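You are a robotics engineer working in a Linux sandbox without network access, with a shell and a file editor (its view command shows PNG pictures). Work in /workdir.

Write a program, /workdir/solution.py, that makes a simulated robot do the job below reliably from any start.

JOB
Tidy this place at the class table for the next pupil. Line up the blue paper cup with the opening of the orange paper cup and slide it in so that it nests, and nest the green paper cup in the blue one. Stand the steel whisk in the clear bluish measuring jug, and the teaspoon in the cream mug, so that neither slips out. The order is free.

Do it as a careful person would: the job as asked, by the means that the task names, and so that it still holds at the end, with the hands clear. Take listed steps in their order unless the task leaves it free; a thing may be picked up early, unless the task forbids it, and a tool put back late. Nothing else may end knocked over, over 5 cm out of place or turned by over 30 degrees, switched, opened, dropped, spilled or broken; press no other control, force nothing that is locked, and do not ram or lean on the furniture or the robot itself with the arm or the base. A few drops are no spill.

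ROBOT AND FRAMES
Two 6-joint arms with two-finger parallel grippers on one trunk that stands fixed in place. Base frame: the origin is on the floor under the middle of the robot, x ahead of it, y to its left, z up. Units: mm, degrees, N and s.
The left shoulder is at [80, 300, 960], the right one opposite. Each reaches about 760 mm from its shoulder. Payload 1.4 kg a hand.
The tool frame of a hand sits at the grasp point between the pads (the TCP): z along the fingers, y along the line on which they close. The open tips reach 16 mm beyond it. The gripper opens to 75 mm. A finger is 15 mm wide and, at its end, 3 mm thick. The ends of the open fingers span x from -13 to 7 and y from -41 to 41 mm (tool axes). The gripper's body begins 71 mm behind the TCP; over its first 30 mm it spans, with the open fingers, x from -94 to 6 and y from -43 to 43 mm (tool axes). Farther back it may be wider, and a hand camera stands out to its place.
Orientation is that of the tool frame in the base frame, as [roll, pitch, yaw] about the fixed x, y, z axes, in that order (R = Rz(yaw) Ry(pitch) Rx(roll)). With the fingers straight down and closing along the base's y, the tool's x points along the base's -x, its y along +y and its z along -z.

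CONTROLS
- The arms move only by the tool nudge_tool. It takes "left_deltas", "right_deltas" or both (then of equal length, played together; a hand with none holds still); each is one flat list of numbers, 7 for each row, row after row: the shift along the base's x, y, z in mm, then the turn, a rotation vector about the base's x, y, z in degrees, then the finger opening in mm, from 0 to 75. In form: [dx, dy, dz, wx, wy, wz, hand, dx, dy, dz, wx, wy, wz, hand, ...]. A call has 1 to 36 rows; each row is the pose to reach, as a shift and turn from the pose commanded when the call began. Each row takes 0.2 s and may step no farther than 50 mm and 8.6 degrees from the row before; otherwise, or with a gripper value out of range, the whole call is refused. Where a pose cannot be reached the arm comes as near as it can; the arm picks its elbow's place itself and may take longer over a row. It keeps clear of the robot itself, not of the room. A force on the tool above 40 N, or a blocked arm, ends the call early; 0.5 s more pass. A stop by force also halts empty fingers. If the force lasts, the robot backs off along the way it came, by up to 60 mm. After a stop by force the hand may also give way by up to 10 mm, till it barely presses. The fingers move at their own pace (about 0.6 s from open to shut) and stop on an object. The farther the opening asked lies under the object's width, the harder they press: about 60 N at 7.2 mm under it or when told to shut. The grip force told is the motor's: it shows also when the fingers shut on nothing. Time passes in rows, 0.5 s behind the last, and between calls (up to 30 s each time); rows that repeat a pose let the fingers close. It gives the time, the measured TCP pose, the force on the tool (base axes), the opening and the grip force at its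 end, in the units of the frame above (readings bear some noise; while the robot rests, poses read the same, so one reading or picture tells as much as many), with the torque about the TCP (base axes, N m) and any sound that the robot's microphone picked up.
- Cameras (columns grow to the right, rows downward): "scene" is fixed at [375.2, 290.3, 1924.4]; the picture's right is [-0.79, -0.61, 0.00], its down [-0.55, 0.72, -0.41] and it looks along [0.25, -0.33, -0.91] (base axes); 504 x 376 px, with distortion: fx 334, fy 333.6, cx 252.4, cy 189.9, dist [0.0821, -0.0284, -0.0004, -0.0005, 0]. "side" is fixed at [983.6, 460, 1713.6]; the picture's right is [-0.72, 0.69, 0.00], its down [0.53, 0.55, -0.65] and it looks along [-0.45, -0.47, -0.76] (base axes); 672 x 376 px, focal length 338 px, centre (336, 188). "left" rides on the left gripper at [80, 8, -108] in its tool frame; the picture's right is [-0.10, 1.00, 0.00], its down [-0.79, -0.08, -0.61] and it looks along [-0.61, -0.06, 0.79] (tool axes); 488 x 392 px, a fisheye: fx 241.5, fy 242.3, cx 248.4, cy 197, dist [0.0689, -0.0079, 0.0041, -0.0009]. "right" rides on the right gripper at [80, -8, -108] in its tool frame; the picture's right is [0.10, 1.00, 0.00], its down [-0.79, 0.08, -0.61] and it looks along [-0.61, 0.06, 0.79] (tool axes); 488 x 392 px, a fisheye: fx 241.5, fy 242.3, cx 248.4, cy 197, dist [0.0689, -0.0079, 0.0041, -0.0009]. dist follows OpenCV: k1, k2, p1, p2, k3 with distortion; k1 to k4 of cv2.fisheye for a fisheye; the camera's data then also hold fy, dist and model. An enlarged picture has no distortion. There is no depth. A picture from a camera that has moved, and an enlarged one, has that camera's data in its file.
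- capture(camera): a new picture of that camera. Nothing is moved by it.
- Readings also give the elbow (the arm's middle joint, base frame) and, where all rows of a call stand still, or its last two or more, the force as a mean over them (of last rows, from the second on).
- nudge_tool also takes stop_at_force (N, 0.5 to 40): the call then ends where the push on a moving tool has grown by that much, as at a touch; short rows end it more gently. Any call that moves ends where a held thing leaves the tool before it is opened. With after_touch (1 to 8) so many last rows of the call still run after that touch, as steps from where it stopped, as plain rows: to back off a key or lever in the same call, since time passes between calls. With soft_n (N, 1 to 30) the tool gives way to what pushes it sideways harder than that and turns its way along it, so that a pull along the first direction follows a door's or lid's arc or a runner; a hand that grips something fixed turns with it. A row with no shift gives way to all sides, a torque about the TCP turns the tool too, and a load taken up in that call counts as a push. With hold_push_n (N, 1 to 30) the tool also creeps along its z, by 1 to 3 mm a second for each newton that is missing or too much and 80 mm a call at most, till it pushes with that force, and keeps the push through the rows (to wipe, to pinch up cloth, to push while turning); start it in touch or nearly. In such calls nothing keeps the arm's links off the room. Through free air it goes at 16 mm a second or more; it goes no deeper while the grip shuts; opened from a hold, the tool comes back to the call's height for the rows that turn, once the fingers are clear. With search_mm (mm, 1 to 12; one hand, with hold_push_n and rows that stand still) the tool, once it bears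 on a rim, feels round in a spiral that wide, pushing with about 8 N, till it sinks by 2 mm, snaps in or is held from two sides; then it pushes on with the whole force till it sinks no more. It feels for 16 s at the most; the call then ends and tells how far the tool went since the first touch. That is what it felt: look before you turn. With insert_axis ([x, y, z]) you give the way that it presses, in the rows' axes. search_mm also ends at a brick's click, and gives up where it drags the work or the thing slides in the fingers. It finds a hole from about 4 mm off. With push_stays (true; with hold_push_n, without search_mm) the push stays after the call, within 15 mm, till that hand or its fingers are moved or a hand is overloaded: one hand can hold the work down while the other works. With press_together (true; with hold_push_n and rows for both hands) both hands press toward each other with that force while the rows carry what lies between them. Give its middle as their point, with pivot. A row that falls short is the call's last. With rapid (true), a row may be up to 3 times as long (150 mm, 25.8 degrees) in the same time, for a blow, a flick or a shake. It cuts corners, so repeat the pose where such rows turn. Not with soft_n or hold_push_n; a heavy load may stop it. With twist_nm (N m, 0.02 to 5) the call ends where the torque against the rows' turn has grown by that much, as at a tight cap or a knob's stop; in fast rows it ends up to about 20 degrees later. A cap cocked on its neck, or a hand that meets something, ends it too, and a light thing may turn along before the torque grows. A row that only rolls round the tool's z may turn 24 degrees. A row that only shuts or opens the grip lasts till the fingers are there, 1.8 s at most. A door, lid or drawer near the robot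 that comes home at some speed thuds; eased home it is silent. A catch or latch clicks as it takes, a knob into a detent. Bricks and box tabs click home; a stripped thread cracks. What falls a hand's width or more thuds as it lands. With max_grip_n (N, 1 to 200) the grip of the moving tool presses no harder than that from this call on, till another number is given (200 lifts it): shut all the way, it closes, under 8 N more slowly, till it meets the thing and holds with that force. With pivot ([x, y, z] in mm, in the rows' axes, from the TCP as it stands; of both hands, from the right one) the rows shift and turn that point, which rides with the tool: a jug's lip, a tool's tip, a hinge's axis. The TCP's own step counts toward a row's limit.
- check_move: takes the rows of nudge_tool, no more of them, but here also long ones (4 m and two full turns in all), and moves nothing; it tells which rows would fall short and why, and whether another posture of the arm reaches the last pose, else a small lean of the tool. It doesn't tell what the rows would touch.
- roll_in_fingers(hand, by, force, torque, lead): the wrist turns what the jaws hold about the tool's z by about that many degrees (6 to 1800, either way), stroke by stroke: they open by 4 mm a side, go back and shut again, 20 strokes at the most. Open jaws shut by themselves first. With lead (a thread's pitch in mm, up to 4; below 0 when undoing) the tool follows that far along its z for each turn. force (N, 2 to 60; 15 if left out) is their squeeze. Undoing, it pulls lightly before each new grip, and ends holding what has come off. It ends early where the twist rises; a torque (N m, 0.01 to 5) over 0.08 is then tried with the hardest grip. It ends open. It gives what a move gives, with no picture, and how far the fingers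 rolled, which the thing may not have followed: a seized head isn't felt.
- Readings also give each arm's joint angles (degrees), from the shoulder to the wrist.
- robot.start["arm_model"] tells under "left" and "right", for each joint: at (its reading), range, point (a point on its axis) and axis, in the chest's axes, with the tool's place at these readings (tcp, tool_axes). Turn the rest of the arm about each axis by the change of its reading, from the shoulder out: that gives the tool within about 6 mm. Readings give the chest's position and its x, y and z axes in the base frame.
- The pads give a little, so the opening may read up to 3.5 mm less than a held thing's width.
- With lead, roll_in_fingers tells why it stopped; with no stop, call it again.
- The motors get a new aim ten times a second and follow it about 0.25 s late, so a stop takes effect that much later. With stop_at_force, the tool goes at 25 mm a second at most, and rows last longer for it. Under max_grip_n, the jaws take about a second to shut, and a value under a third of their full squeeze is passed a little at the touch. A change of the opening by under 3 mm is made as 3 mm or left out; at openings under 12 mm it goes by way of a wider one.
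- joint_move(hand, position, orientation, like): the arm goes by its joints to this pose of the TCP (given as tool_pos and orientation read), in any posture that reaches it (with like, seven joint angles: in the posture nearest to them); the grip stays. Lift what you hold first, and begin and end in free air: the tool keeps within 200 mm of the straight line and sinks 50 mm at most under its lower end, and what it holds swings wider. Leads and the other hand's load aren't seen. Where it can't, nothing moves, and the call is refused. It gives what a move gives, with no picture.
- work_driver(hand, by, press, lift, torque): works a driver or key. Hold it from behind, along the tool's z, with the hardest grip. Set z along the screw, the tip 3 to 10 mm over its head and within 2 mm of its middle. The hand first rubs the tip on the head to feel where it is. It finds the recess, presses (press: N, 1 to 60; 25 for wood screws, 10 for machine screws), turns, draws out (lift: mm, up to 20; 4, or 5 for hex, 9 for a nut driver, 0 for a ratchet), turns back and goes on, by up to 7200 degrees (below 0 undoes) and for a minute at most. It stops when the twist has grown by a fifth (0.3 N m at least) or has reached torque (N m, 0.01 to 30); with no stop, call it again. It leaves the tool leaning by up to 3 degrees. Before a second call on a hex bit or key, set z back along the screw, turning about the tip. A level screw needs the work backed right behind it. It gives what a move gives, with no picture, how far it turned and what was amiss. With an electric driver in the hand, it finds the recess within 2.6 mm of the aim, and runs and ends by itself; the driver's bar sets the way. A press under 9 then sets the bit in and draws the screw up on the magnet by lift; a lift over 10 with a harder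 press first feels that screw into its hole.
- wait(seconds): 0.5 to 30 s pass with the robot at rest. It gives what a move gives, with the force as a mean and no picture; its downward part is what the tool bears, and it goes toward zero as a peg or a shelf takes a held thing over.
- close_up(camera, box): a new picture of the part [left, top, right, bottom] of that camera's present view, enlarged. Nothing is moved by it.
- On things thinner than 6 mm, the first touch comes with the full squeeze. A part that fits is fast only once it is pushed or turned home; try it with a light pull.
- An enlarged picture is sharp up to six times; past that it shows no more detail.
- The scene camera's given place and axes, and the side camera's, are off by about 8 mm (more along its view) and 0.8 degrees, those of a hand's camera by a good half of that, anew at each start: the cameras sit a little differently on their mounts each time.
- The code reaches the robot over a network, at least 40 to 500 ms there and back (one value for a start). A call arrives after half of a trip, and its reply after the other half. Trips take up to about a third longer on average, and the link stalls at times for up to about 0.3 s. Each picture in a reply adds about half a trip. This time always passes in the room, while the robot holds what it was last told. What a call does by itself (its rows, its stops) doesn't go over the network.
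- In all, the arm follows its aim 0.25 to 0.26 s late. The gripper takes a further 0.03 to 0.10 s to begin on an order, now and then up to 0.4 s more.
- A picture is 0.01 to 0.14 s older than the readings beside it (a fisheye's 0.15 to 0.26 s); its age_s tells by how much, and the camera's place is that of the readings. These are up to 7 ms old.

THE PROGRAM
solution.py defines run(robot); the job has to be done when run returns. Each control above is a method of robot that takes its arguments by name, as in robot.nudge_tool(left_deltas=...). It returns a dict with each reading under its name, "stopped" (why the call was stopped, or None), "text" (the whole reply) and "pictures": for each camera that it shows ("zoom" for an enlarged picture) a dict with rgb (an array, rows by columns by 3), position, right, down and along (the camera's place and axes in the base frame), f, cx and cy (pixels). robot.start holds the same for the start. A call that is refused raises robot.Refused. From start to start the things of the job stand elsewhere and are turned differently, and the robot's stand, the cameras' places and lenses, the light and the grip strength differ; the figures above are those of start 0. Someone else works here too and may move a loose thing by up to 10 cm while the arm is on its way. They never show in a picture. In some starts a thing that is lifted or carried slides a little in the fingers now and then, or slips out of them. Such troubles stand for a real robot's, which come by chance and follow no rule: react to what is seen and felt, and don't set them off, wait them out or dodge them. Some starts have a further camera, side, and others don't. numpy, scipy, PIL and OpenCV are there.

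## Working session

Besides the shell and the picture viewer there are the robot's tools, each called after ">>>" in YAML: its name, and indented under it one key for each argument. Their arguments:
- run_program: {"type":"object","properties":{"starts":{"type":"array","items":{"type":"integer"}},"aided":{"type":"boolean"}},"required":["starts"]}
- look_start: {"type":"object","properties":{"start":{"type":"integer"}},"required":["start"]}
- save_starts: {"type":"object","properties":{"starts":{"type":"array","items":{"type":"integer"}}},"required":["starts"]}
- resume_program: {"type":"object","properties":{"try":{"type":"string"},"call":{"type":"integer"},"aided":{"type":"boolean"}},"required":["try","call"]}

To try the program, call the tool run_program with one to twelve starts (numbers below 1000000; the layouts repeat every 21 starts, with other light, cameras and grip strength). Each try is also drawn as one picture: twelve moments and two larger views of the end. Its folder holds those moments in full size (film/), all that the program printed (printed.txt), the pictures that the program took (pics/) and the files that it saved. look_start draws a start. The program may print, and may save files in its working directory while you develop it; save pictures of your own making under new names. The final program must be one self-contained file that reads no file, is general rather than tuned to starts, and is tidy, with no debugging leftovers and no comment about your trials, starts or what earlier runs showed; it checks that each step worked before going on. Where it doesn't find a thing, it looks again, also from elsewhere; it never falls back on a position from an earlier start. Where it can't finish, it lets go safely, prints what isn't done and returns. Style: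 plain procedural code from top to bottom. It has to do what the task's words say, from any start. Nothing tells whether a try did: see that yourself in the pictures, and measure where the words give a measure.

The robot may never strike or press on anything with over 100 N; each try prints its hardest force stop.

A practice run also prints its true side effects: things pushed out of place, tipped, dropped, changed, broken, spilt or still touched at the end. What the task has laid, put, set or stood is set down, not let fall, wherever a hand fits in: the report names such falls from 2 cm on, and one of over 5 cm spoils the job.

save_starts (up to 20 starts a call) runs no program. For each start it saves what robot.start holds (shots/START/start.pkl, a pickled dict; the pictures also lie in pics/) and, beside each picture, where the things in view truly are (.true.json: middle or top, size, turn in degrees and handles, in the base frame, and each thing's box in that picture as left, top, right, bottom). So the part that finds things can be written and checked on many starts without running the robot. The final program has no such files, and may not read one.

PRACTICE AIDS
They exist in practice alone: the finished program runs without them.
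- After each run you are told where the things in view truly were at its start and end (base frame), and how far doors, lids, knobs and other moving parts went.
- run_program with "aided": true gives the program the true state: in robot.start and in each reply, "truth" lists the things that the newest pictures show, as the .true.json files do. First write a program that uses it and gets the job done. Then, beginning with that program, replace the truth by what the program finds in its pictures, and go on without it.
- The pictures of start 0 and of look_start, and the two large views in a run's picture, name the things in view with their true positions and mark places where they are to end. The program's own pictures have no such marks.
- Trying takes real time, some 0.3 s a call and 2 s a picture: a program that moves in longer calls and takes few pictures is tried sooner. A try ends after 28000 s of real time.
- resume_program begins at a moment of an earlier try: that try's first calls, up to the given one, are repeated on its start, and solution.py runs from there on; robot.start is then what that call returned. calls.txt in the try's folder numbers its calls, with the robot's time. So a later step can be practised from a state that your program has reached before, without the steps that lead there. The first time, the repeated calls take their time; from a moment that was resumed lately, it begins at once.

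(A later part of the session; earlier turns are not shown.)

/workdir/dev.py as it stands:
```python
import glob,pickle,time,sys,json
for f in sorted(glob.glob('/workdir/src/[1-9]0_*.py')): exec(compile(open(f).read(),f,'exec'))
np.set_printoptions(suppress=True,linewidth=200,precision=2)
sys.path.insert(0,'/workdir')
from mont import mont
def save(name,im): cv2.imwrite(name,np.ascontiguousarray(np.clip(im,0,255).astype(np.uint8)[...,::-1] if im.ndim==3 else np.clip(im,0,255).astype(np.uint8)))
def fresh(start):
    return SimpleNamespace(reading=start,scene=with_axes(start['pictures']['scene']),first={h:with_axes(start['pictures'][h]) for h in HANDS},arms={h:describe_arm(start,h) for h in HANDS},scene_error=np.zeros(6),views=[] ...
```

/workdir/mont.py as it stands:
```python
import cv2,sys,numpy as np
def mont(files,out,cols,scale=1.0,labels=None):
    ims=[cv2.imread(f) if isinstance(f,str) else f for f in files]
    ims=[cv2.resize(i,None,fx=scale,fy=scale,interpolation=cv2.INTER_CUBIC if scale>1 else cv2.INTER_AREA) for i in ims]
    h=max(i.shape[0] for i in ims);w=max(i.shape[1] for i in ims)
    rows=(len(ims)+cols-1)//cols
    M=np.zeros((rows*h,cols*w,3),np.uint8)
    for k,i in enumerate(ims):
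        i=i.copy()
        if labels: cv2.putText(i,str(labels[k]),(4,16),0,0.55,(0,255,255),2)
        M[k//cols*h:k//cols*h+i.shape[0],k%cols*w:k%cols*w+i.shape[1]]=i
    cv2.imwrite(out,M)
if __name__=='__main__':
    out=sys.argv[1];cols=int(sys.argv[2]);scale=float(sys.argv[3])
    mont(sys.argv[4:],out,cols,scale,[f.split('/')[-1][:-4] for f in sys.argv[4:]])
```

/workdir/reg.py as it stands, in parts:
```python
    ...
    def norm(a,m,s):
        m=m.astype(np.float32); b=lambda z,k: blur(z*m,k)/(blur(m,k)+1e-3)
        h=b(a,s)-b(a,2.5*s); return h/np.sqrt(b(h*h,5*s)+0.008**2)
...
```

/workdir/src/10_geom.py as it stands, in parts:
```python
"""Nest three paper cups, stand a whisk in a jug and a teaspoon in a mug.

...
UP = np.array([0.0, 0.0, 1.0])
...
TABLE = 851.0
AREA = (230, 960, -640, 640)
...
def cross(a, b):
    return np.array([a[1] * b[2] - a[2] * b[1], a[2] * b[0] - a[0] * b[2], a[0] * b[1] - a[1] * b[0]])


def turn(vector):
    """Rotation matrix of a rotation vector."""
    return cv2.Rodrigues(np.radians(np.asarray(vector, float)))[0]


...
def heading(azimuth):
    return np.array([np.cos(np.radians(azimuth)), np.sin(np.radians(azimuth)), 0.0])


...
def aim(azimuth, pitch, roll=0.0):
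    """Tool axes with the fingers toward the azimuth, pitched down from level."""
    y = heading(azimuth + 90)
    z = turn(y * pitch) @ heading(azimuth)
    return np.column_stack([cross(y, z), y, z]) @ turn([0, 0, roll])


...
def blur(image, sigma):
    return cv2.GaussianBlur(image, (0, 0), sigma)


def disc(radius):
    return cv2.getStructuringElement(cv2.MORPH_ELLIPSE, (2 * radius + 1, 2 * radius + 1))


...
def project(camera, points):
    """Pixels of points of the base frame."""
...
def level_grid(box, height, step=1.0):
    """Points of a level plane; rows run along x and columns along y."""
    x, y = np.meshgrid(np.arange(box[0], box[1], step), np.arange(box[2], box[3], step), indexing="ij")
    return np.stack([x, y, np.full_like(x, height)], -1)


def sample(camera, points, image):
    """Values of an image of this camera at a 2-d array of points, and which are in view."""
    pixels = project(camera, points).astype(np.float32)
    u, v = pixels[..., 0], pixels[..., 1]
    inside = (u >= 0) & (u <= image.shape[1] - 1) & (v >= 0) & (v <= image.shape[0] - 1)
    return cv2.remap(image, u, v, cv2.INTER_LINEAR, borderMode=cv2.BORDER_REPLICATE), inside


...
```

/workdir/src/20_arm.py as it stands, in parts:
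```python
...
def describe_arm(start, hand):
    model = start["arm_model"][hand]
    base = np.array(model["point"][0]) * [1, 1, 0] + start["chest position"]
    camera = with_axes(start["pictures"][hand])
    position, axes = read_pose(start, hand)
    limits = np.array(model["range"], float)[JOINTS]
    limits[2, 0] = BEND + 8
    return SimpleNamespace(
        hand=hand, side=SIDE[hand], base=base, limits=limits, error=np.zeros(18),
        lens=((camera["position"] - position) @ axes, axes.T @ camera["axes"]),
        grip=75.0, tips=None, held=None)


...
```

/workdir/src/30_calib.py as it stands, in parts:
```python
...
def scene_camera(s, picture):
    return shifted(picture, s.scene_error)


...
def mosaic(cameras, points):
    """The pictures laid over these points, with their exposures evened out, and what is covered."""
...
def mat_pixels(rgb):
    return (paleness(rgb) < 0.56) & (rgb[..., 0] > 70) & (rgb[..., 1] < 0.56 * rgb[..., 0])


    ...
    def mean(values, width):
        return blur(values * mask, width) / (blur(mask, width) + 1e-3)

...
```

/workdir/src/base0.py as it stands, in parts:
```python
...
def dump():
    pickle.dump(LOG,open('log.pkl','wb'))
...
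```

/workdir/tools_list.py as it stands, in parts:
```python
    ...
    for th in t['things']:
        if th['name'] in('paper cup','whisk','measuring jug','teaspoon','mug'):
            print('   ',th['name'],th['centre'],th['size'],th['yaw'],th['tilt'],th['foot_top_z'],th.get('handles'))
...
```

View /workdir/v/a.png

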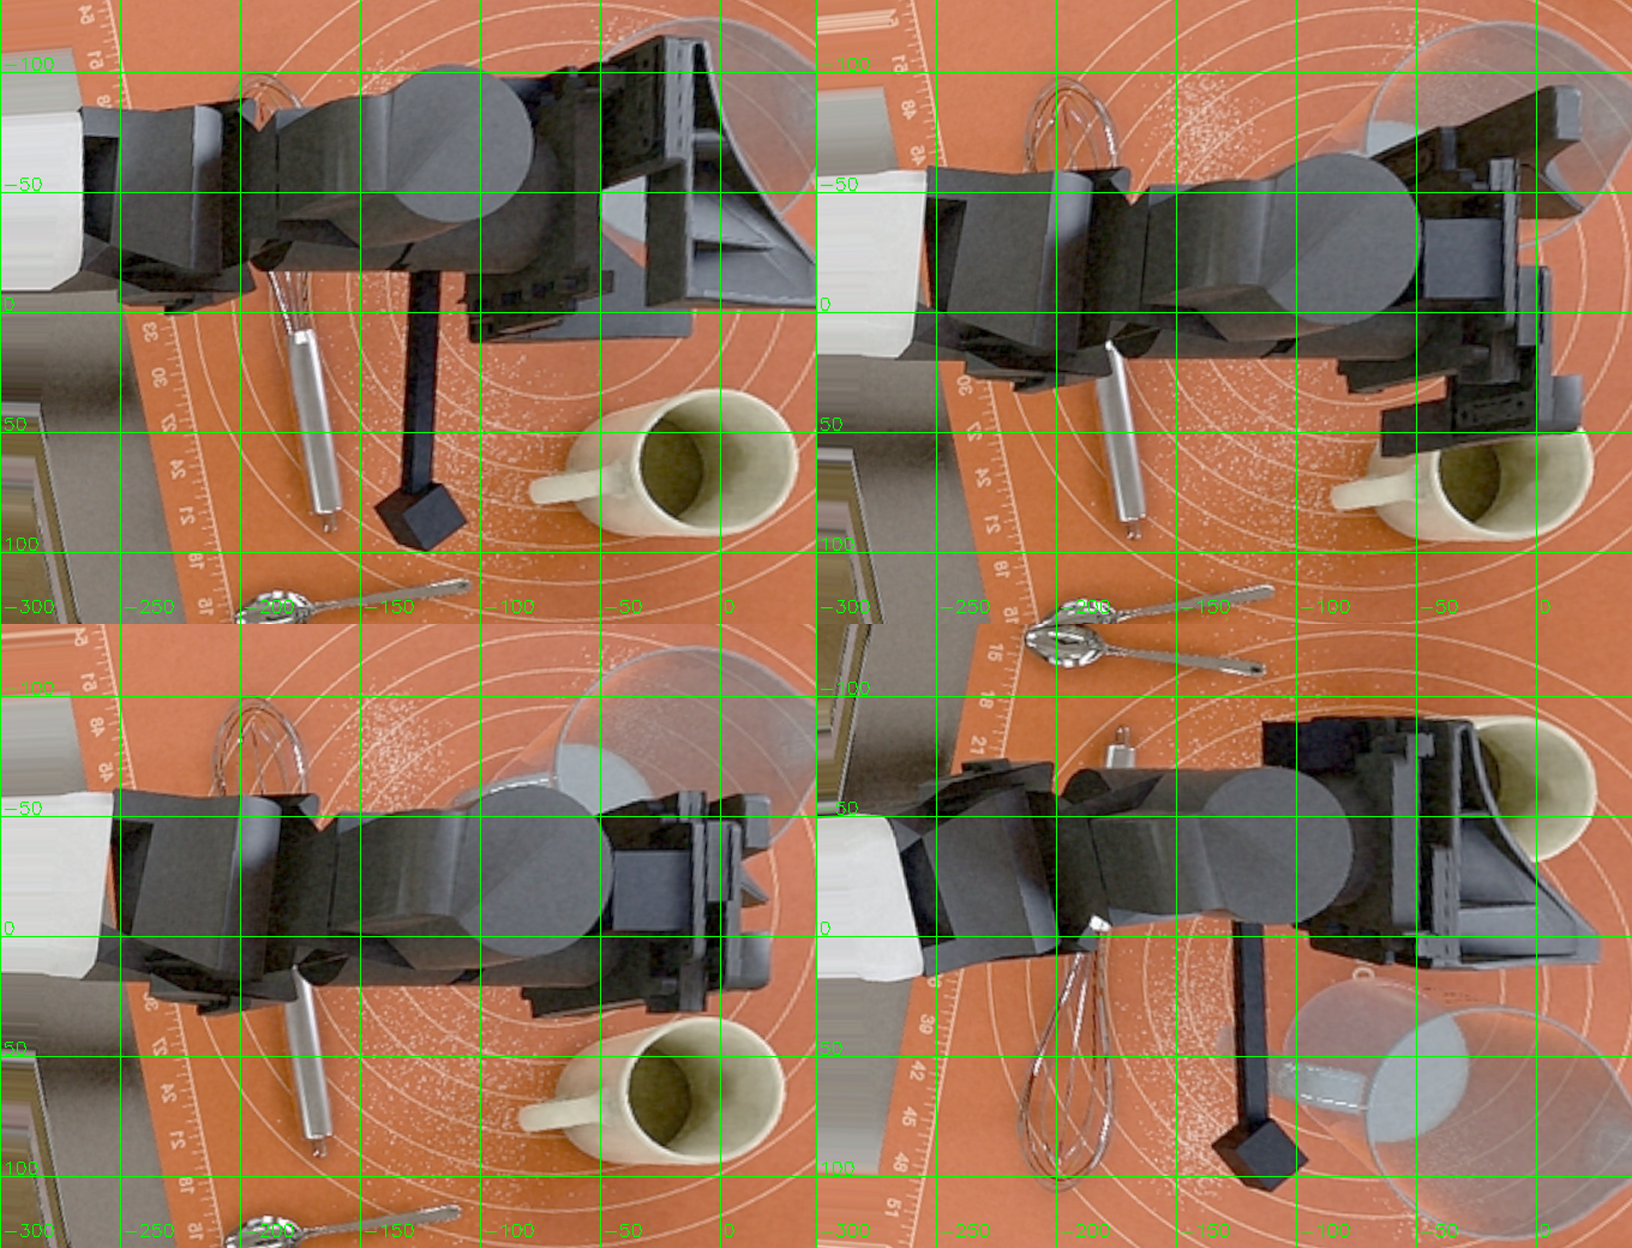

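```bash
cd /workdir && cat > meas.py <<'EOF'
exec(open('dev.py').read())
from scipy.optimize import minimize
def edges(rgb,sigma=0.9):
    im=blur(np.log(rgb.astype(np.float32)+25),sigma)
    gy,gx=np.gradient(im,axis=(0,1))
    t=((gx+1j*gy)**2).sum(-1); e=(gx*gx+gy*gy).sum(-1)
    f=t/np.sqrt((e+1e-4)*(blur(e,4)+2e-4))
    return np.dstack([f.real,f.imag]).astype(np.float32)
def ringscore(F,r):
    k=int(r)+4; y,x=np.mgrid[-k:k+1,-k:k+1]; w=np.exp(-(np.hypot(x,y)-r)**2/2/0.7**2); w/=w.sum(); a=2*np.arctan2(y,x)
    return cv2.filter2D(F[...,0],-1,(w*np.cos(a)).astype(np.float32))+cv2.filter2D(F[...,1],-1,(w*np.sin(a)).astype(np.float32))
G={}
for n in (0,3,5,6,8,10,15,19):
    s=pickle.load(open(f'runs/006_start{n}/state2.pkl','rb'))
    cams=[scene_camera(s,t) for t in s.tiles]
    T={}
    for t in s.truth: T.setdefault(t['name'],[]).append(t)
    P=[];Q=[];out=[]
    for t,z,rs,back in [(c,952,np.arange(34,44,.5),0) for c in T['paper cup']]+[(T['mug'][0],946,np.arange(32,44,.5),19),(T['measuring jug'][0],996,np.arange(50,64,.5),15)]:
        c=np.array(t['centre'])-back*heading(t['yaw'])
        box=(c[0]-90,c[0]+90,c[1]-90,c[1]+90)
        rgb,_=mosaic(cams,level_grid(box,z,0.5)); F=edges(rgb,1.2)
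        best=[]
        for r in rs:
            sc=ringscore(F,2*r)[120:240,120:240]; i,j=np.unravel_index(sc.argmax(),sc.shape); best.append((sc.max(),r,i/2-30,j/2-30))
        b=max(best); out.append(np.round(b,1).tolist())
        if z==952: P.append(c[:2]);Q.append(c[:2]+b[2:])
    P,Q=np.array(P),np.array(Q); p=(P-P.mean(0))@[1,1j]; q=(Q-Q.mean(0))@[1,1j]; a=np.degrees(np.angle((q*p.conj()).sum()))
    G[n]=(a,P.mean(0),Q.mean(0)); print(n,out,round(a,2))
pickle.dump(G,open('gauge.pkl','wb'))
EOF
OMP_NUM_THREADS=1 python3 meas.py
```

```text
0 [[1.6, 41.0, 2.0, 1.0], [1.3, 41.0, 1.5, 0.5], [1.3, 40.0, 4.0, 0.0], [1.2, 38.0, 4.5, -0.5], [1.2, 60.0, 0.5, 1.5]] -0.47
3 [[1.6, 41.0, 5.0, -2.0], [1.6, 41.5, 6.0, -4.5], [1.4, 41.5, 7.5, -6.0], [1.2, 36.0, 6.5, -4.5], [1.2, 60.0, 2.5, -4.5]] -0.56
5 [[1.5, 41.0, -12.0, 1.5], [1.6, 41.0, -12.0, 2.0], [1.7, 41.0, -12.5, 2.5], [1.2, 38.0, -11.0, 0.5], [1.2, 59.5, -10.0, 3.5]] 0.23
6 [[1.4, 41.0, 5.0, -2.5], [1.4, 41.0, 3.0, -4.0], [1.3, 41.0, 4.5, -4.5], [1.2, 40.0, 1.5, -3.5], [1.1, 59.5, 2.5, -3.0]] -0.71
8 [[1.2, 39.5, -4.5, 2.0], [1.4, 41.0, -1.5, 0.5], [1.3, 39.5, -1.5, 2.0], [1.3, 40.0, -2.5, 1.5], [1.2, 60.0, -0.5, 1.5]] -0.05
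10 [[1.4, 41.5, 1.0, 0.5], [1.3, 41.5, 0.0, -0.5], [1.3, 40.0, 3.5, 0.0], [1.2, 40.5, -1.0, -1.0], [1.1, 60.0, -0.5, -1.0]] -0.73
15 [[1.6, 41.0, -1.0, 3.0], [1.6, 41.0, -1.5, 3.0], [1.6, 41.0, -0.5, 3.5], [1.2, 35.5, 0.0, 4.0], [1.2, 60.0, -1.0, 3.5]] -0.06
19 [[1.5, 41.0, -4.0, -3.5], [1.6, 41.0, -2.0, -3.0], [1.3, 41.5, -3.0, -2.5], [1.2, 35.5, -1.5, -3.0], [1.3, 60.0, -2.0, -2.5]] 0.23
```

```bash
cd /workdir && cat > t.py <<'EOF'
exec(open('dev.py').read())
G=pickle.load(open('gauge.pkl','rb'))
A=[];B=[]
for n in (0,3,5,6,8,10,15,19):
    s=pickle.load(open(f'runs/006_start{n}/state2.pkl','rb'))
    cams=[scene_camera(s,t) for t in s.tiles]; a,P,Q=G[n]
    for t in s.truth:
        if t['name'] in('whisk','teaspoon'):
            c=turn([0,0,a])@np.r_[t['centre'][:2]-P,0]+np.r_[Q,0]; d=heading(t['yaw']+a); e=heading(t['yaw']+a+90)
            w=t['name']=='whisk'; L,W,st=(160,40,1/3) if w else (80,24,1/6)
            u,v=np.meshgrid(np.arange(-L,L,st),np.arange(-W,W,st))
            z=(871+u*0.065) if w else 858+0*u
            rgb,_=mosaic(cams,c+u[...,None]*d+v[...,None]*e+z[...,None]*UP)
            im=np.clip(rgb,0,255).astype(np.uint8)[...,::-1].copy()
            for x in range(-L,L,20 if w else 10): cv2.line(im,(int((x+L)/st),0),(int((x+L)/st),14),(0,255,0),1); cv2.putText(im,str(x),(int((x+L)/st)+2,26),0,0.4,(0,255,0))
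            for y in range(-40,41,10): cv2.line(im,(0,int((y+W)/st)),(14,int((y+W)/st)),(0,255,0),1)
            (A if w else B).append(im)
            if n<4: print(t)
mont(A,'v/a.png',2,1); mont(B,'v/b.png',2,1)
EOF
OMP_NUM_THREADS=1 python3 t.py
```

```text
{'name': 'whisk', 'centre': [435.0, -214.0, 877.0], 'size': [289.0, 56.0, 53.0], 'yaw': 48.0, 'tilt': 1, 'foot_top_z': [850.0, 905.0], 'handles': [[383.0, -275.0, 864.0]]}
{'name': 'teaspoon', 'centre': [417.0, 49.0, 857.0], 'size': [140.0, 29.0, 14.0], 'yaw': -71.0, 'tilt': 8, 'foot_top_z': [848.0, 866.0], 'handles': [[411.0, 67.0, 857.0]]}
{'name': 'whisk', 'centre': [483.0, -260.0, 877.0], 'size': [289.0, 56.0, 53.0], 'yaw': 75.0, 'tilt': 2, 'foot_top_z': [849.0, 905.0], 'handles': [[465.0, -338.0, 864.0]]}
{'name': 'teaspoon', 'centre': [432.0, 59.0, 858.0], 'size': [140.0, 29.0, 14.0], 'yaw': 137.0, 'tilt': 17, 'foot_top_z': [846.0, 870.0], 'handles': [[446.0, 46.0, 858.0]]}
```

View /workdir/v/a.png

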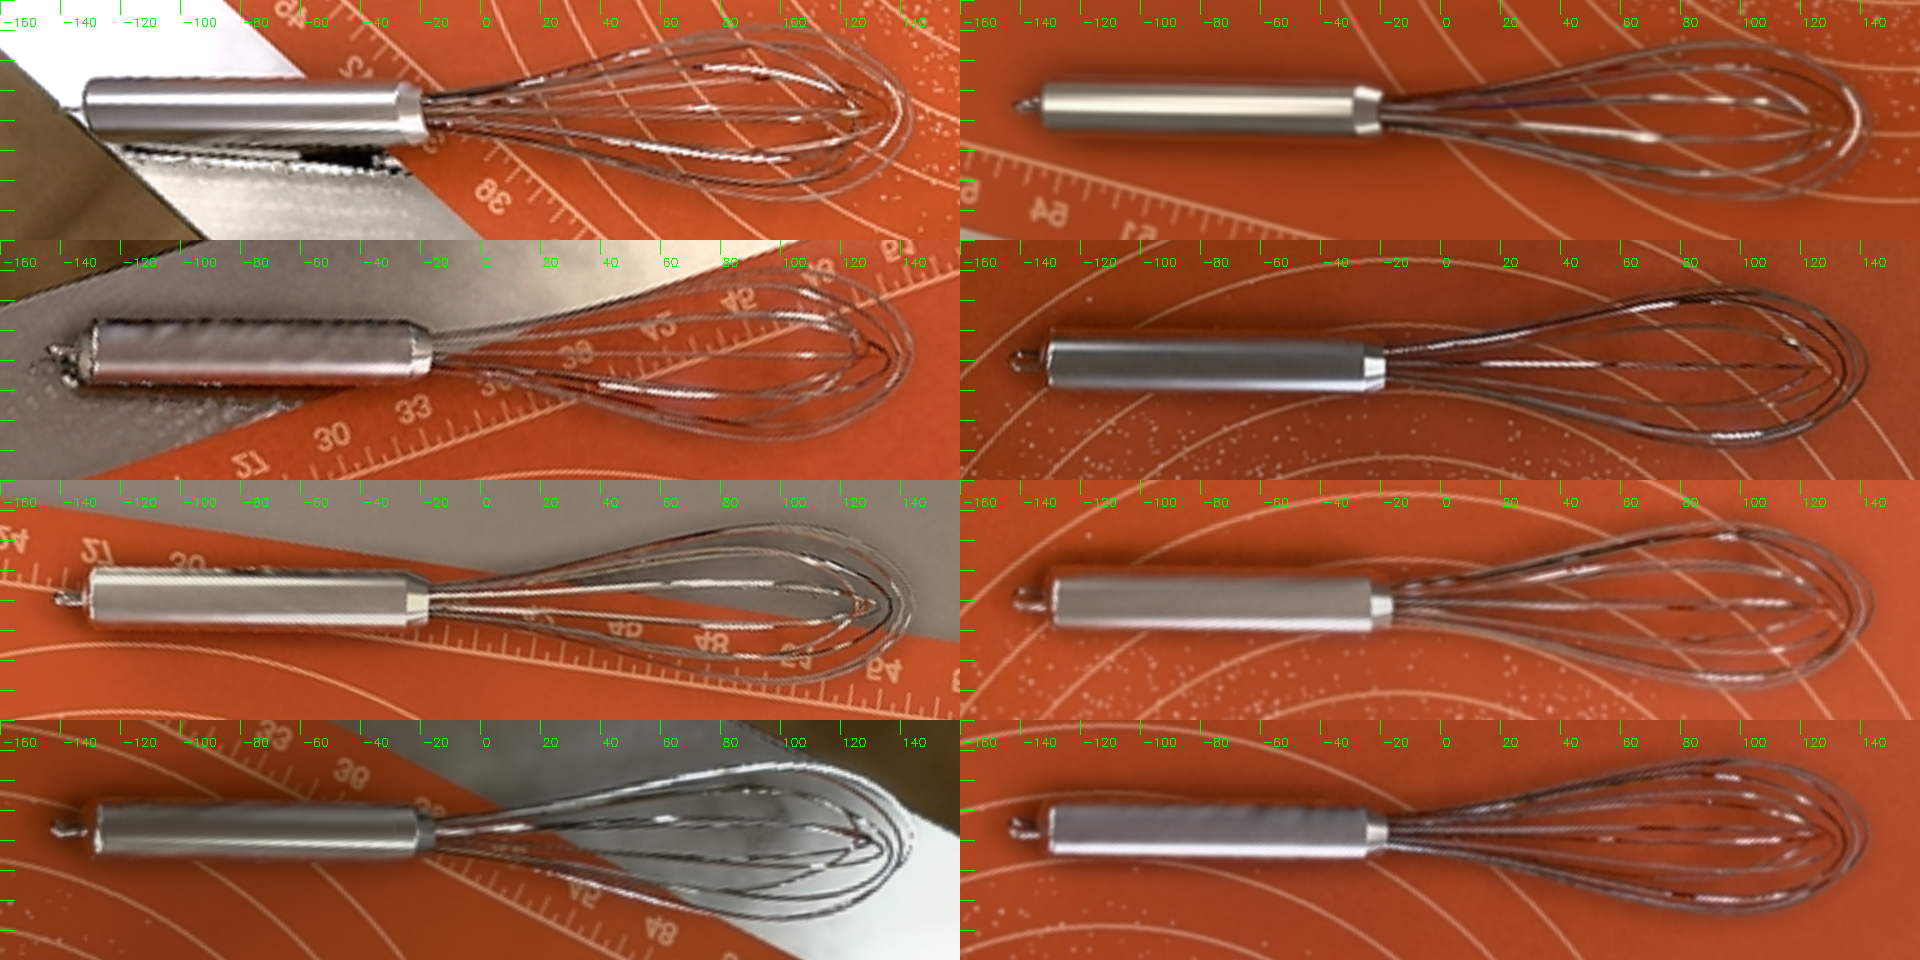

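View /workdir/v/b.png

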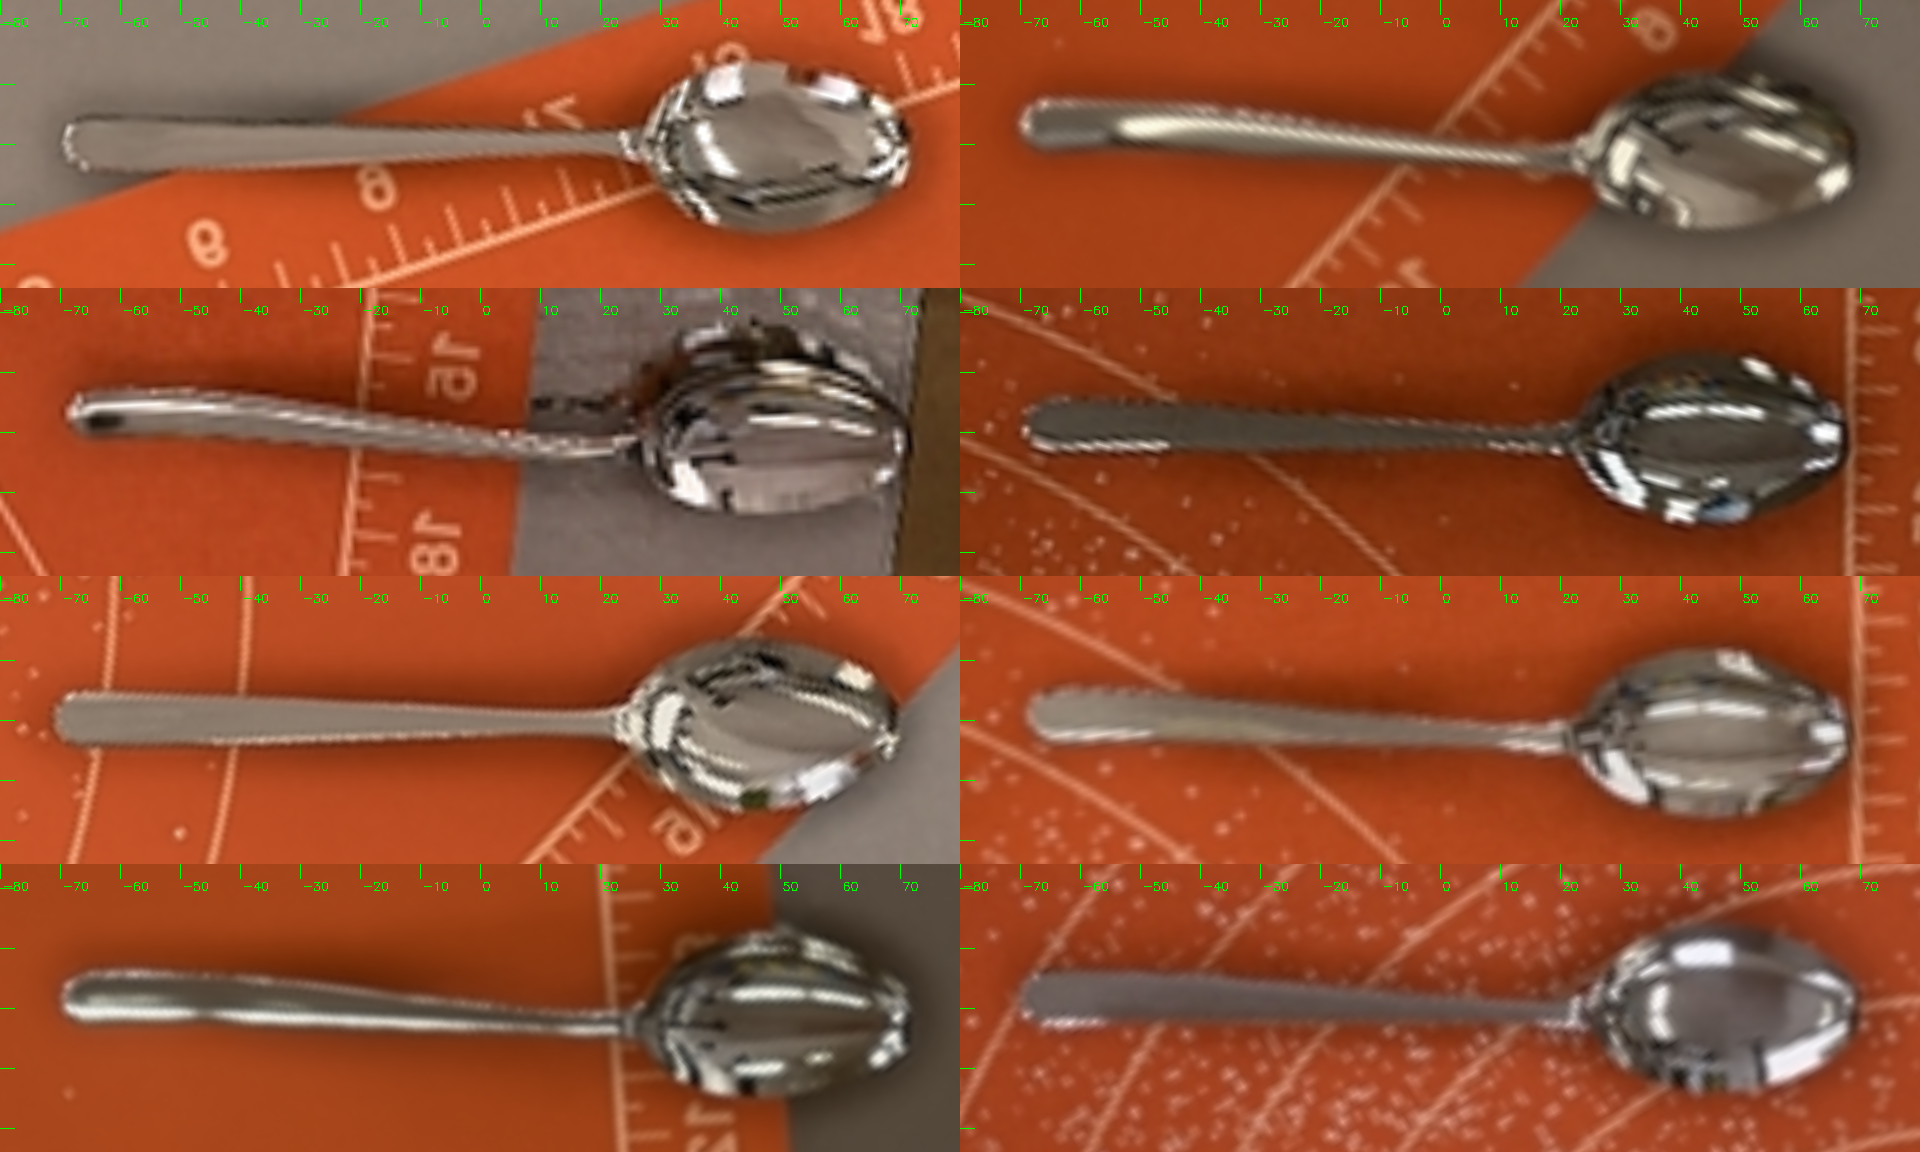

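```bash
cd /workdir && cat > src/40_find.py <<'EOF'


# ---------------------------------------------------------------- finding things

# Each thing as (height, radius) along its own z, from the end that is lowest when it stands.
PROFILES = {
    "cup": np.array([[0, 27.5], [96, 38.5], [101, 41]]),
    "mug": np.array([[0, 39.0], [95, 39.0]]),
    "jug": np.array([[0, 50.0], [145, 60.0]]),
    "whisk": np.array([[0, 1], [3, 9], [10, 16], [22, 23], [43, 26.5], [65, 24.5], [100, 16.5], [140, 7],
                       [161, 4], [162, 7], [169, 10], [274, 10], [275, 3], [287, 3.0]]),
    "teaspoon": np.array([[0, 1], [2, 5.5], [8, 10.5], [16, 13.3], [23, 14], [30, 13.3], [38, 10.5], [44, 5.5],
                          [47, 2], [80, 2.7], [125, 4.3], [137, 4.2], [140, 1.5]])}
# Utensils: where the head ends, and the height of the axis over the table at both ends as they lie.
NECK = {"whisk": 161, "teaspoon": 46}
LYING = {"whisk": (29.0, 9.0), "teaspoon": (7.0, 7.0)}
# Vessels: height of the inner floor, and how far the handle stands out from the axis.
FLOOR = {"cup": 7.0, "mug": 10.0, "jug": 7.0}
HANDLE = {"mug": 77.0, "jug": 108.0}
CUPS = ("blue cup", "orange cup", "green cup")


def make_thing(kind, position, axes):
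    return SimpleNamespace(kind=kind, profile=PROFILES[kind], length=PROFILES[kind][-1, 0],
                           position=np.array(position, float), axes=axes, inside=None)


def lying(kind, x, y, azimuth):
    """A utensil on the table with its middle at x, y and its handle toward the azimuth."""
    length, (low, high) = PROFILES[kind][-1, 0], LYING[kind]
    axes = aim(azimuth, np.degrees(np.arcsin((low - high) / length)))
    return make_thing(kind, [x, y, TABLE + (low + high) / 2] - axes[:, 2] * length / 2, axes)


def along(thing, height):
    return thing.position + thing.axes[:, 2] * height


def radius_at(thing, height):
    return np.interp(height, *thing.profile.T)


def ring(radius, height, angles):
    return np.stack([radius * np.cos(angles), radius * np.sin(angles), height + 0 * angles], -1)


def outline(thing, eye):
    """Points of the edges that show from the eye, their directions, and the part each belongs to."""
    eye = (eye - thing.position) @ thing.axes
    facing, away = np.arctan2(eye[1], eye[0]), max(np.hypot(eye[0], eye[1]), 1)
    lengths = np.r_[0, np.cumsum(np.linalg.norm(np.diff(thing.profile, axis=0), axis=1))]
    stations = np.linspace(0, lengths[-1], 48 if thing.kind in NECK else 18)
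    height, radius = (np.interp(stations, lengths, column) for column in thing.profile.T)
    slope = np.gradient(radius) / np.maximum(np.gradient(height), 1e-3)
    graze = (radius + slope * (eye[2] - height)) / away
    curves = []
    for side in (-1, 1):
        if thing.kind in NECK:
            angles = np.full_like(height, (facing if thing.kind == "whisk" else 0) + side * np.pi / 2)
            head = height < NECK[thing.kind]
            curves += [ring(radius, height, angles)[part] for part in (head, ~head)]
        elif np.abs(graze[1:-2]).max() < 0.8:
            curves.append(ring(radius[1:-2], height[1:-2], facing + side * np.arccos(graze[1:-2])))
    if thing.kind not in NECK:
        for start in np.arange(4) * np.pi / 2:
            curves.append(ring(radius[-1], height[-1], facing + start + np.linspace(-0.72, 0.72, 12)))
        if abs(graze[1]) < 0.6:
            curves.append(ring(radius[0], 0, facing + np.linspace(-0.9, 0.9, 10)))
    directions = np.concatenate([np.gradient(curve, axis=0) for curve in curves])
    directions /= np.linalg.norm(directions, axis=1, keepdims=True)
    parts = np.concatenate([np.full(len(curve), i) for i, curve in enumerate(curves)])
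    return np.concatenate(curves) @ thing.axes.T + thing.position, directions @ thing.axes.T, parts


def edge_field(rgb):
    """Edges as vectors of twice their direction's angle, about 1 long where an edge stands out."""
    down, right = np.gradient(blur(np.log(rgb.astype(np.float32) + 25), 0.9), axis=(0, 1))
    energy = (down * down + right * right).sum(-1)
    field = np.dstack([(down * down - right * right).sum(-1), -2 * (down * right).sum(-1)])
    return field / np.sqrt((energy + 1e-4) * (blur(energy, 4) + 2e-4))[..., None]


def doubled(steps):
    """Unit vectors of twice the angle of these steps in a picture."""
    u, v = steps[..., 0], steps[..., 1]
    return np.stack([u * u - v * v, 2 * u * v], -1) / (u * u + v * v + 1e-12)[..., None]


def edge_support(camera, field, points, directions):
    """How well the picture bears out edges at these points (a 2-d array), and which are in view."""
    values, inside = sample(camera, points, field)
    steps = project(camera, points[:1] + directions) - project(camera, points[:1])
    return np.minimum((values * doubled(steps)).sum(-1), 1.5) * inside, inside


def with_edges(camera):
    return dict(camera, edges=edge_field(camera["rgb"]))


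def likeness(thing, camera):
    """The support for each part of the thing's outline that is in the picture."""
    points, directions, parts = outline(thing, camera["position"])
    field = camera["edges"]
    supports = [edge_support(camera, np.roll(field, shift, (0, 1)), points[None], directions)
                for shift in ((0, 0), (1, 1), (1, -1), (-1, 1), (-1, -1))]
    values, inside = np.max([value[0] for value, _ in supports], 0), supports[0][1][0]
    return np.array([values[inside & (parts == i)].mean() for i in np.unique(parts) if inside[parts == i].mean() > 0.5])


def fit(thing, cameras, pivot, freedom):
    """Move the thing to where the pictures show it. Each row of freedom is a likely turn and shift."""
    chance, freedom = np.random.default_rng(0), np.asarray(freedom, float)
    mean, cover = np.zeros(len(freedom)), np.eye(len(freedom))
    position, axes = thing.position, thing.axes
    for sigma in (4, 3, 2.5, 2, 1.5, 1, 1, 0.6, 0.6, 0.4):
        draws = np.vstack([mean, chance.multivariate_normal(mean, cover, 400)])
        steps = (draws - mean) @ freedom
        scores = -0.5 * (draws ** 2).sum(1)
        for camera in cameras:
            points, directions, _ = outline(thing, camera["position"])
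            moved = points + steps[:, None, 3:] + np.cross(np.radians(steps[:, None, :3]), points - pivot - mean @ freedom[:, 3:])
            scores += edge_support(camera, blur(camera["edges"], sigma), moved, directions)[0].sum(1) * max(sigma, 1) / 2
        best = draws[np.argsort(-scores)[:25]]
        mean, cover = best.mean(0), np.cov(best.T) * 1.5 + np.eye(len(mean)) * 2e-4
        rotation, shift = turn((mean @ freedom)[:3]), (mean @ freedom)[3:]
        thing.position, thing.axes = pivot + shift + rotation @ (position - pivot), rotation @ axes


def fit_on_table(thing, cameras, spread=3.0):
    slides = [[0, 0, 0, spread, 0, 0], [0, 0, 0, 0, spread, 0]]
    fit(thing, cameras, along(thing, thing.length / 2), slides + [[0, 0, spread, 0, 0, 0]] * (thing.kind in NECK))


def search(cameras, shapes, height, count):
    """Slide shapes that lie about the origin over a top view; gives the best (score, x, y, shape's number)."""
    step, border = 1.5, 104
    rgb, covered = mosaic(cameras, level_grid(AREA, height, step / 2))
    field = edge_field(rgb) * cv2.erode(covered.astype(np.uint8), disc(4))[..., None]
    ways = doubled(ring(1, 0, np.arange(16) * np.pi / 16)).astype(np.float32)
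    layers = [np.pad(np.minimum(cv2.dilate(field @ way, disc(2)), 1.2)[::2, ::2], border) for way in ways]
    rows, columns = np.array(layers[0].shape) - 2 * border
    best, which = np.zeros((rows, columns), np.float32), np.zeros((rows, columns), int)
    for number, shape in enumerate(shapes):
        points, directions, parts = outline(shape, np.array([0, 0, 3000.0]))
        cells = np.round(points[:, :2] / step).astype(int) + border
        chosen = (doubled(directions[:, 1::-1]) @ ways.T).argmax(1)
        total = np.ones((rows, columns), np.float32)
        for part in np.unique(parts):
            members = np.flatnonzero(parts == part)
            total *= np.maximum(sum(layers[chosen[i]][cells[i, 0]:cells[i, 0] + rows, cells[i, 1]:cells[i, 1] + columns]
                                    for i in members), 0) / len(members)
        which[total > best] = number
        best = np.maximum(best, total)
    found = []
    for _ in range(count):
        row, column = np.unravel_index(best.argmax(), best.shape)
        found.append((best[row, column] ** 0.25, AREA[0] + row * step, AREA[2] + column * step, which[row, column]))
        cv2.circle(best, (int(column), int(row)), 20, 0, -1)
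    return found
EOF
cat > t.py <<'EOF'
exec(open('dev.py').read())
G=pickle.load(open('gauge.pkl','rb'))
for n in (0,3,5,6,8,10,15,19):
    s=pickle.load(open(f'runs/006_start{n}/state2.pkl','rb'))
    cams=[scene_camera(s,t) for t in s.tiles]; a,P,Q=G[n]
    T={}
    for t in s.truth:
        if 'centre' in t and 'yaw' in t:
            c=turn([0,0,a])@np.r_[t['centre'][:2]-P,0]+np.r_[Q,0]-{'mug':19,'measuring jug':15}.get(t['name'],0)*heading(t['yaw']); T[t['name']+str(len(T))]=(c[:2],t['yaw']+a)
    def near(x,y):
        k=min(T,key=lambda k:np.hypot(*(T[k][0]-[x,y]))); d=np.hypot(*(T[k][0]-[x,y])); return f'{k[-5:]}:{d:.0f}' if d<15 else f'({x:.0f},{y:.0f})'
    t0=time.time(); print('start',n)
    for kind,cnt in (('cup',6),('jug',3)):
        th=make_thing(kind,[0,0,0],np.eye(3))
        print('  ',kind,[(round(float(sc),2),near(x,y)) for sc,x,y,_ in search(cams,[th],TABLE+th.length,cnt)])
    for kind,z in (('whisk',870),('teaspoon',858)):
        yaws=np.arange(0,360,2.5 if kind=='whisk' else 4)
        print('  ',kind,[(round(float(sc),2),near(x,y),float(yaws[i])) for sc,x,y,i in search(cams,[lying(kind,0,0,w) for w in yaws],z,4)], [round((v[1]+180)%360) for k,v in T.items() if k.startswith(kind)])
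    print(round(time.time()-t0,1))
EOF
OMP_NUM_THREADS=1 python3 t.py
```

```text
start 0
   cup [(1.2, ' cup0:2'), (1.2, ' cup2:0'), (1.2, ' cup1:1'), (1.02, '(552,-32)'), (1.01, '(672,-242)'), (0.96, '(568,4)')]
   jug [(1.1, ' jug4:4'), (0.91, '(616,-100)'), (0.87, '(578,-73)')]
   whisk [(1.11, 'hisk3:3', 227.5), (1.06, '(460,-192)', 225.0), (1.06, '(504,-138)', 227.5), (1.05, '(524,-108)', 230.0)] [228]
   teaspoon [(1.18, 'poon5:1', 108.0), (1.11, '(476,-181)', 228.0), (1.11, '(560,-148)', 88.0), (1.09, '(580,-175)', 96.0)] [109]
7.9
start 3
   cup [(1.2, ' cup0:2'), (1.2, ' cup1:1'), (1.2, ' cup2:2'), (1.01, 'mug6:8'), (0.96, '(562,-100)'), (0.93, '(548,462)')]
   jug [(1.07, ' jug4:2'), (0.95, '(578,-31)'), (0.87, '(646,-120)')]
   whisk [(1.06, 'hisk3:2', 255.0), (0.98, '(498,-222)', 255.0), (0.98, '(569,-158)', 95.0), (0.97, '(516,-190)', 247.5)] [254]
   teaspoon [(1.12, 'poon5:2', 320.0), (1.08, '(563,-154)', 88.0), (1.07, '(568,-115)', 96.0), (1.07, '(496,-216)', 256.0)] [316]
7.6
start 5
   cup [(1.2, ' cup0:2'), (1.2, ' cup2:1'), (1.2, ' cup1:1'), (1.04, '(509,-128)'), (0.98, '(494,-214)'), (0.95, '(504,-175)')]
   jug [(1.11, ' jug4:0'), (0.95, '(592,-187)'), (0.92, '(575,-230)')]
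   whisk [(1.13, 'hisk3:3', 110.0), (1.03, '(503,-234)', 280.0), (1.01, '(504,-202)', 272.5), (0.98, '(508,-271)', 272.5)] [109]
   teaspoon [(1.1, 'poon5:1', 356.0), (1.09, '(506,-286)', 100.0), (1.08, '(497,-247)', 88.0), (1.07, '(502,-331)', 112.0)] [354]
6.8
start 6
   cup [(1.2, ' cup0:2'), (1.2, ' cup2:2'), (1.18, ' cup1:1'), (1.0, '(590,-274)'), (0.98, '(575,-110)'), (0.98, '(576,440)')]
   jug [(1.15, ' jug4:5'), (0.96, '(314,-67)'), (0.91, '(598,-158)')]
   whisk [(1.09, 'hisk3:2', 92.5), (1.02, '(620,-205)', 82.5), (0.99, '(616,-172)', 272.5), (0.98, '(587,-188)', 277.5)] [90]
   teaspoon [(1.16, 'poon5:5', 0.0), (1.09, '(610,-204)', 88.0), (1.07, '(634,-276)', 284.0), (1.07, '(616,-133)', 72.0)] [359]
8.3
start 8
   cup [(1.2, ' cup1:2'), (1.19, ' cup2:2'), (1.17, ' cup0:3'), (1.03, '(614,-28)'), (0.98, '(602,-121)'), (0.97, '(620,2)')]
   jug [(1.17, ' jug4:4'), (0.87, '(622,-110)'), (0.85, '(616,-61)')]
   whisk [(1.14, 'hisk3:2', 82.5), (1.03, '(612,-102)', 280.0), (1.0, '(618,-68)', 275.0), (0.97, '(476,-130)', 267.5)] [82]
   teaspoon [(1.16, 'poon5:1', 316.0), (1.09, '(608,-102)', 88.0), (1.08, '(628,-128)', 96.0), (1.07, '(606,-168)', 108.0)] [317]
7.2
start 10
   cup [(1.2, ' cup0:1'), (1.2, ' cup2:1'), (1.2, ' cup1:2'), (1.01, '(480,-259)'), (0.99, '(486,-98)'), (0.97, '(464,-122)')]
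   jug [(1.12, ' jug4:4'), (0.89, '(484,-138)'), (0.87, '(446,-90)')]
   whisk [(1.14, 'hisk3:4', 92.5), (1.04, '(449,-190)', 265.0), (1.0, '(522,-210)', 265.0), (0.98, '(482,-210)', 72.5)] [90]
   teaspoon [(1.17, 'poon5:2', 0.0), (1.08, '(478,-272)', 116.0), (1.06, '(506,-200)', 88.0), (1.05, '(520,-253)', 108.0)] [359]
6.6
start 15
   cup [(1.2, ' cup0:2'), (1.2, ' cup1:2'), (1.2, ' cup2:1'), (1.03, '(670,5)'), (1.0, '(668,-595)'), (0.98, '(578,14)')]
   jug [(1.12, ' jug4:2'), (0.93, '(682,-556)'), (0.9, '(659,-532)')]
   whisk [(1.15, 'hisk3:2', 65.0), (1.02, '(574,-84)', 272.5), (1.0, '(566,-52)', 272.5), (0.98, '(452,-112)', 250.0)] [64]
   teaspoon [(1.1, 'poon5:3', 4.0), (1.08, '(558,-97)', 88.0), (1.06, '(570,-13)', 224.0), (1.06, '(540,568)', 104.0)] [4]
9.0
start 19
   cup [(1.2, ' cup1:1'), (1.19, ' cup2:2'), (1.19, ' cup0:1'), (0.97, '(551,492)'), (0.95, '(569,-46)'), (0.93, '(540,521)')]
   jug [(1.17, ' jug4:2'), (0.91, '(628,-128)'), (0.87, '(570,-86)')]
   whisk [(1.15, 'hisk3:3', 90.0), (0.99, '(560,-142)', 280.0), (0.98, '(568,-104)', 267.5), (0.96, '(474,-230)', 87.5)] [88]
   teaspoon [(1.11, 'poon5:1', 92.0), (1.08, '(557,-163)', 272.0), (1.08, '(551,539)', 96.0), (1.06, '(470,-324)', 84.0)] [91]
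7.2
```

```bash
cd /workdir && python3 - <<'EOF'
p='src/40_find.py'; t=open(p).read()
a=t.index('def search(')
t=t[:a]+'''def search(cameras, shapes, height, count):
    """Slide shapes that lie about the origin over a top view; gives the best (score, x, y, shape's number)."""
    step, border = 1.5, 104
    rgb, covered = mosaic(cameras, level_grid(AREA, height, step / 2))
    field = blur(edge_field(rgb) * cv2.erode(covered.astype(np.uint8), disc(4))[..., None], 1.0)
    ways = doubled(ring(1, 0, np.arange(16) * np.pi / 16)).astype(np.float32)
    solid = cv2.morphologyEx((~mat_pixels(rgb)).astype(np.uint8), cv2.MORPH_OPEN, disc(2))
    layers = [np.pad(cv2.dilate(layer, disc(1))[::2, ::2], border) for layer in [field @ way for way in ways] + [solid]]
    rows, columns = np.array(layers[0].shape) - 2 * border

    def mean_at(points, numbers):
        cells = np.round(points[:, :2] / step).astype(int) + border
        return sum(layers[n][r:r + rows, c:c + columns] for n, (r, c) in zip(numbers, cells)) / len(cells)

    best, which = np.zeros((rows, columns), np.float32), np.zeros((rows, columns), int)
    for number, shape in enumerate(shapes):
        points, directions, parts = outline(shape, np.array([0, 0, 3000.0]))
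        chosen = (doubled(directions[:, 1::-1]) @ ways.T).argmax(1)
        total = np.prod([np.maximum(mean_at(points[parts == p], chosen[parts == p]), 0) for p in np.unique(parts)], 0)
        if shape.kind in NECK:
            stations = np.linspace(170, 270, 12) if shape.kind == "whisk" else np.linspace(8, 132, 12)
            total *= mean_at(np.array([along(shape, h) for h in stations]), [-1] * 12).astype(np.float32) ** 4
        which[total > best] = number
        best = np.maximum(best, total)
    found = []
    for _ in range(count):
        row, column = np.unravel_index(best.argmax(), best.shape)
        found.append((best[row, column] ** 0.25, AREA[0] + row * step, AREA[2] + column * step, which[row, column]))
        cv2.circle(best, (int(column), int(row)), 20, 0, -1)
    return found
'''
open(p,'w').write(t)
EOF
sed -i "s/2.5 if kind=='whisk' else 4/2 if kind=='whisk' else 3/" t.py; cp t.py tsearch.py; OMP_NUM_THREADS=1 python3 t.py
```

```text
start 0
   cup [(1.47, ' cup0:1'), (1.36, ' cup2:0'), (1.33, ' cup1:2'), (0.8, '(672,-242)'), (0.73, 'mug6:5'), (0.73, '(698,-55)')]
   jug [(1.19, ' jug4:2'), (0.54, '(616,-100)'), (0.49, '(706,-37)')]
   whisk [(0.84, 'hisk3:3', 228.0), (0.8, '(623,200)', 0.0), (0.7, '(910,-79)', 92.0), (0.69, '(458,-193)', 224.0)] [228]
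   teaspoon [(1.08, 'poon5:1', 108.0), (0.84, '(394,-265)', 45.0), (0.82, '(926,-28)', 99.0), (0.75, '(917,-361)', 270.0)] [109]
9.5
start 3
   cup [(1.54, ' cup1:1'), (1.42, ' cup0:2'), (1.37, ' cup2:2'), (0.85, 'mug6:2'), (0.53, '(689,-272)'), (0.45, '(322,210)')]
   jug [(1.16, ' jug4:1'), (0.58, '(647,-121)'), (0.48, '(562,-22)')]
   whisk [(0.88, 'hisk3:1', 254.0), (0.73, '(488,-234)', 256.0), (0.71, '(500,197)', 356.0), (0.71, '(570,186)', 4.0)] [254]
   teaspoon [(0.89, 'poon5:1', 321.0), (0.77, '(467,-326)', 75.0), (0.76, '(935,-32)', 261.0), (0.74, '(340,108)', 276.0)] [316]
8.6
start 5
   cup [(1.54, ' cup2:0'), (1.41, ' cup1:1'), (1.39, ' cup0:1'), (0.73, '(694,-280)'), (0.68, '(725,-86)'), (0.49, '(426,34)')]
   jug [(1.25, ' jug4:0'), (0.56, ' cup0:12'), (0.56, '(740,-73)')]
   whisk [(0.92, 'hisk3:3', 110.0), (0.76, '(352,-320)', 104.0), (0.71, '(508,95)', 176.0), (0.68, '(602,95)', 4.0)] [109]
   teaspoon [(0.81, 'poon5:1', 357.0), (0.8, '(848,-412)', 96.0), (0.78, '(848,-444)', 96.0), (0.74, '(848,-487)', 96.0)] [354]
8.0
start 6
   cup [(1.31, ' cup0:2'), (1.3, ' cup2:2'), (1.28, ' cup1:1'), (0.82, 'mug6:5'), (0.62, '(686,-92)'), (0.55, '(682,168)')]
   jug [(1.1, ' jug4:3'), (0.75, '(683,440)'), (0.55, '(314,-67)')]
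   whisk [(0.91, 'hisk3:1', 92.0), (0.76, '(660,142)', 358.0), (0.69, '(743,132)', 4.0), (0.68, '(810,132)', 4.0)] [90]
   teaspoon [(1.03, 'poon5:2', 0.0), (0.73, '(383,-1)', 87.0), (0.72, '(548,-160)', 270.0), (0.7, '(383,372)', 279.0)] [359]
9.2
start 8
   cup [(1.32, ' cup1:2'), (1.16, ' cup2:1'), (1.08, ' cup0:1'), (0.83, ' jug4:14'), (0.8, 'mug6:1'), (0.57, '(446,258)')]
   jug [(1.24, ' jug4:2'), (0.54, '(684,-102)'), (0.52, '(292,-84)')]
   whisk [(0.94, 'hisk3:1', 82.0), (0.76, '(490,-58)', 258.0), (0.71, '(566,240)', 0.0), (0.7, '(455,-222)', 78.0)] [82]
   teaspoon [(1.06, 'poon5:1', 318.0), (0.77, 'hisk3:9', 258.0), (0.75, '(452,-234)', 84.0), (0.74, '(461,-168)', 261.0)] [317]
8.6
start 10
   cup [(1.36, ' cup2:1'), (1.35, ' cup1:2'), (1.31, ' cup0:1'), (0.93, 'mug6:3'), (0.62, '(578,-76)'), (0.62, '(524,41)')]
   jug [(1.12, ' jug4:2'), (0.63, '(536,-168)'), (0.56, '(558,197)')]
   whisk [(0.99, 'hisk3:1', 92.0), (0.77, '(557,144)', 0.0), (0.74, '(449,-250)', 92.0), (0.72, '(678,149)', 356.0)] [90]
   teaspoon [(1.13, 'poon5:3', 0.0), (0.83, '(868,-80)', 258.0), (0.82, '(281,152)', 84.0), (0.82, '(904,221)', 99.0)] [359]
7.8
start 15
   cup [(1.56, ' cup2:1'), (1.52, ' cup0:0'), (1.46, ' cup1:1'), (0.78, 'mug6:3'), (0.63, '(724,-108)'), (0.48, '(328,59)')]
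   jug [(1.15, ' jug4:1'), (0.5, '(698,4)'), (0.47, '(305,170)')]
   whisk [(0.97, 'hisk3:2', 66.0), (0.75, '(412,-222)', 68.0), (0.71, '(470,-92)', 240.0), (0.7, '(916,-254)', 264.0)] [64]
   teaspoon [(0.87, 'poon5:2', 6.0), (0.79, '(941,32)', 267.0), (0.77, '(438,-138)', 243.0), (0.75, '(395,-229)', 63.0)] [4]
10.5
start 19
   cup [(1.58, ' cup1:1'), (1.33, ' cup2:2'), (1.3, ' cup0:1'), (0.87, 'mug6:2'), (0.73, '(695,-242)'), (0.55, '(384,233)')]
   jug [(1.33, ' jug4:2'), (0.55, '(629,-127)'), (0.5, '(635,497)')]
   whisk [(1.02, 'hisk3:3', 90.0), (0.75, '(468,-292)', 84.0), (0.71, '(545,186)', 4.0), (0.69, '(749,197)', 184.0)] [88]
   teaspoon [(0.91, 'poon5:1', 93.0), (0.82, 'hisk3:10', 282.0), (0.82, '(928,-30)', 261.0), (0.76, '(908,-356)', 264.0)] [91]
9.2
```

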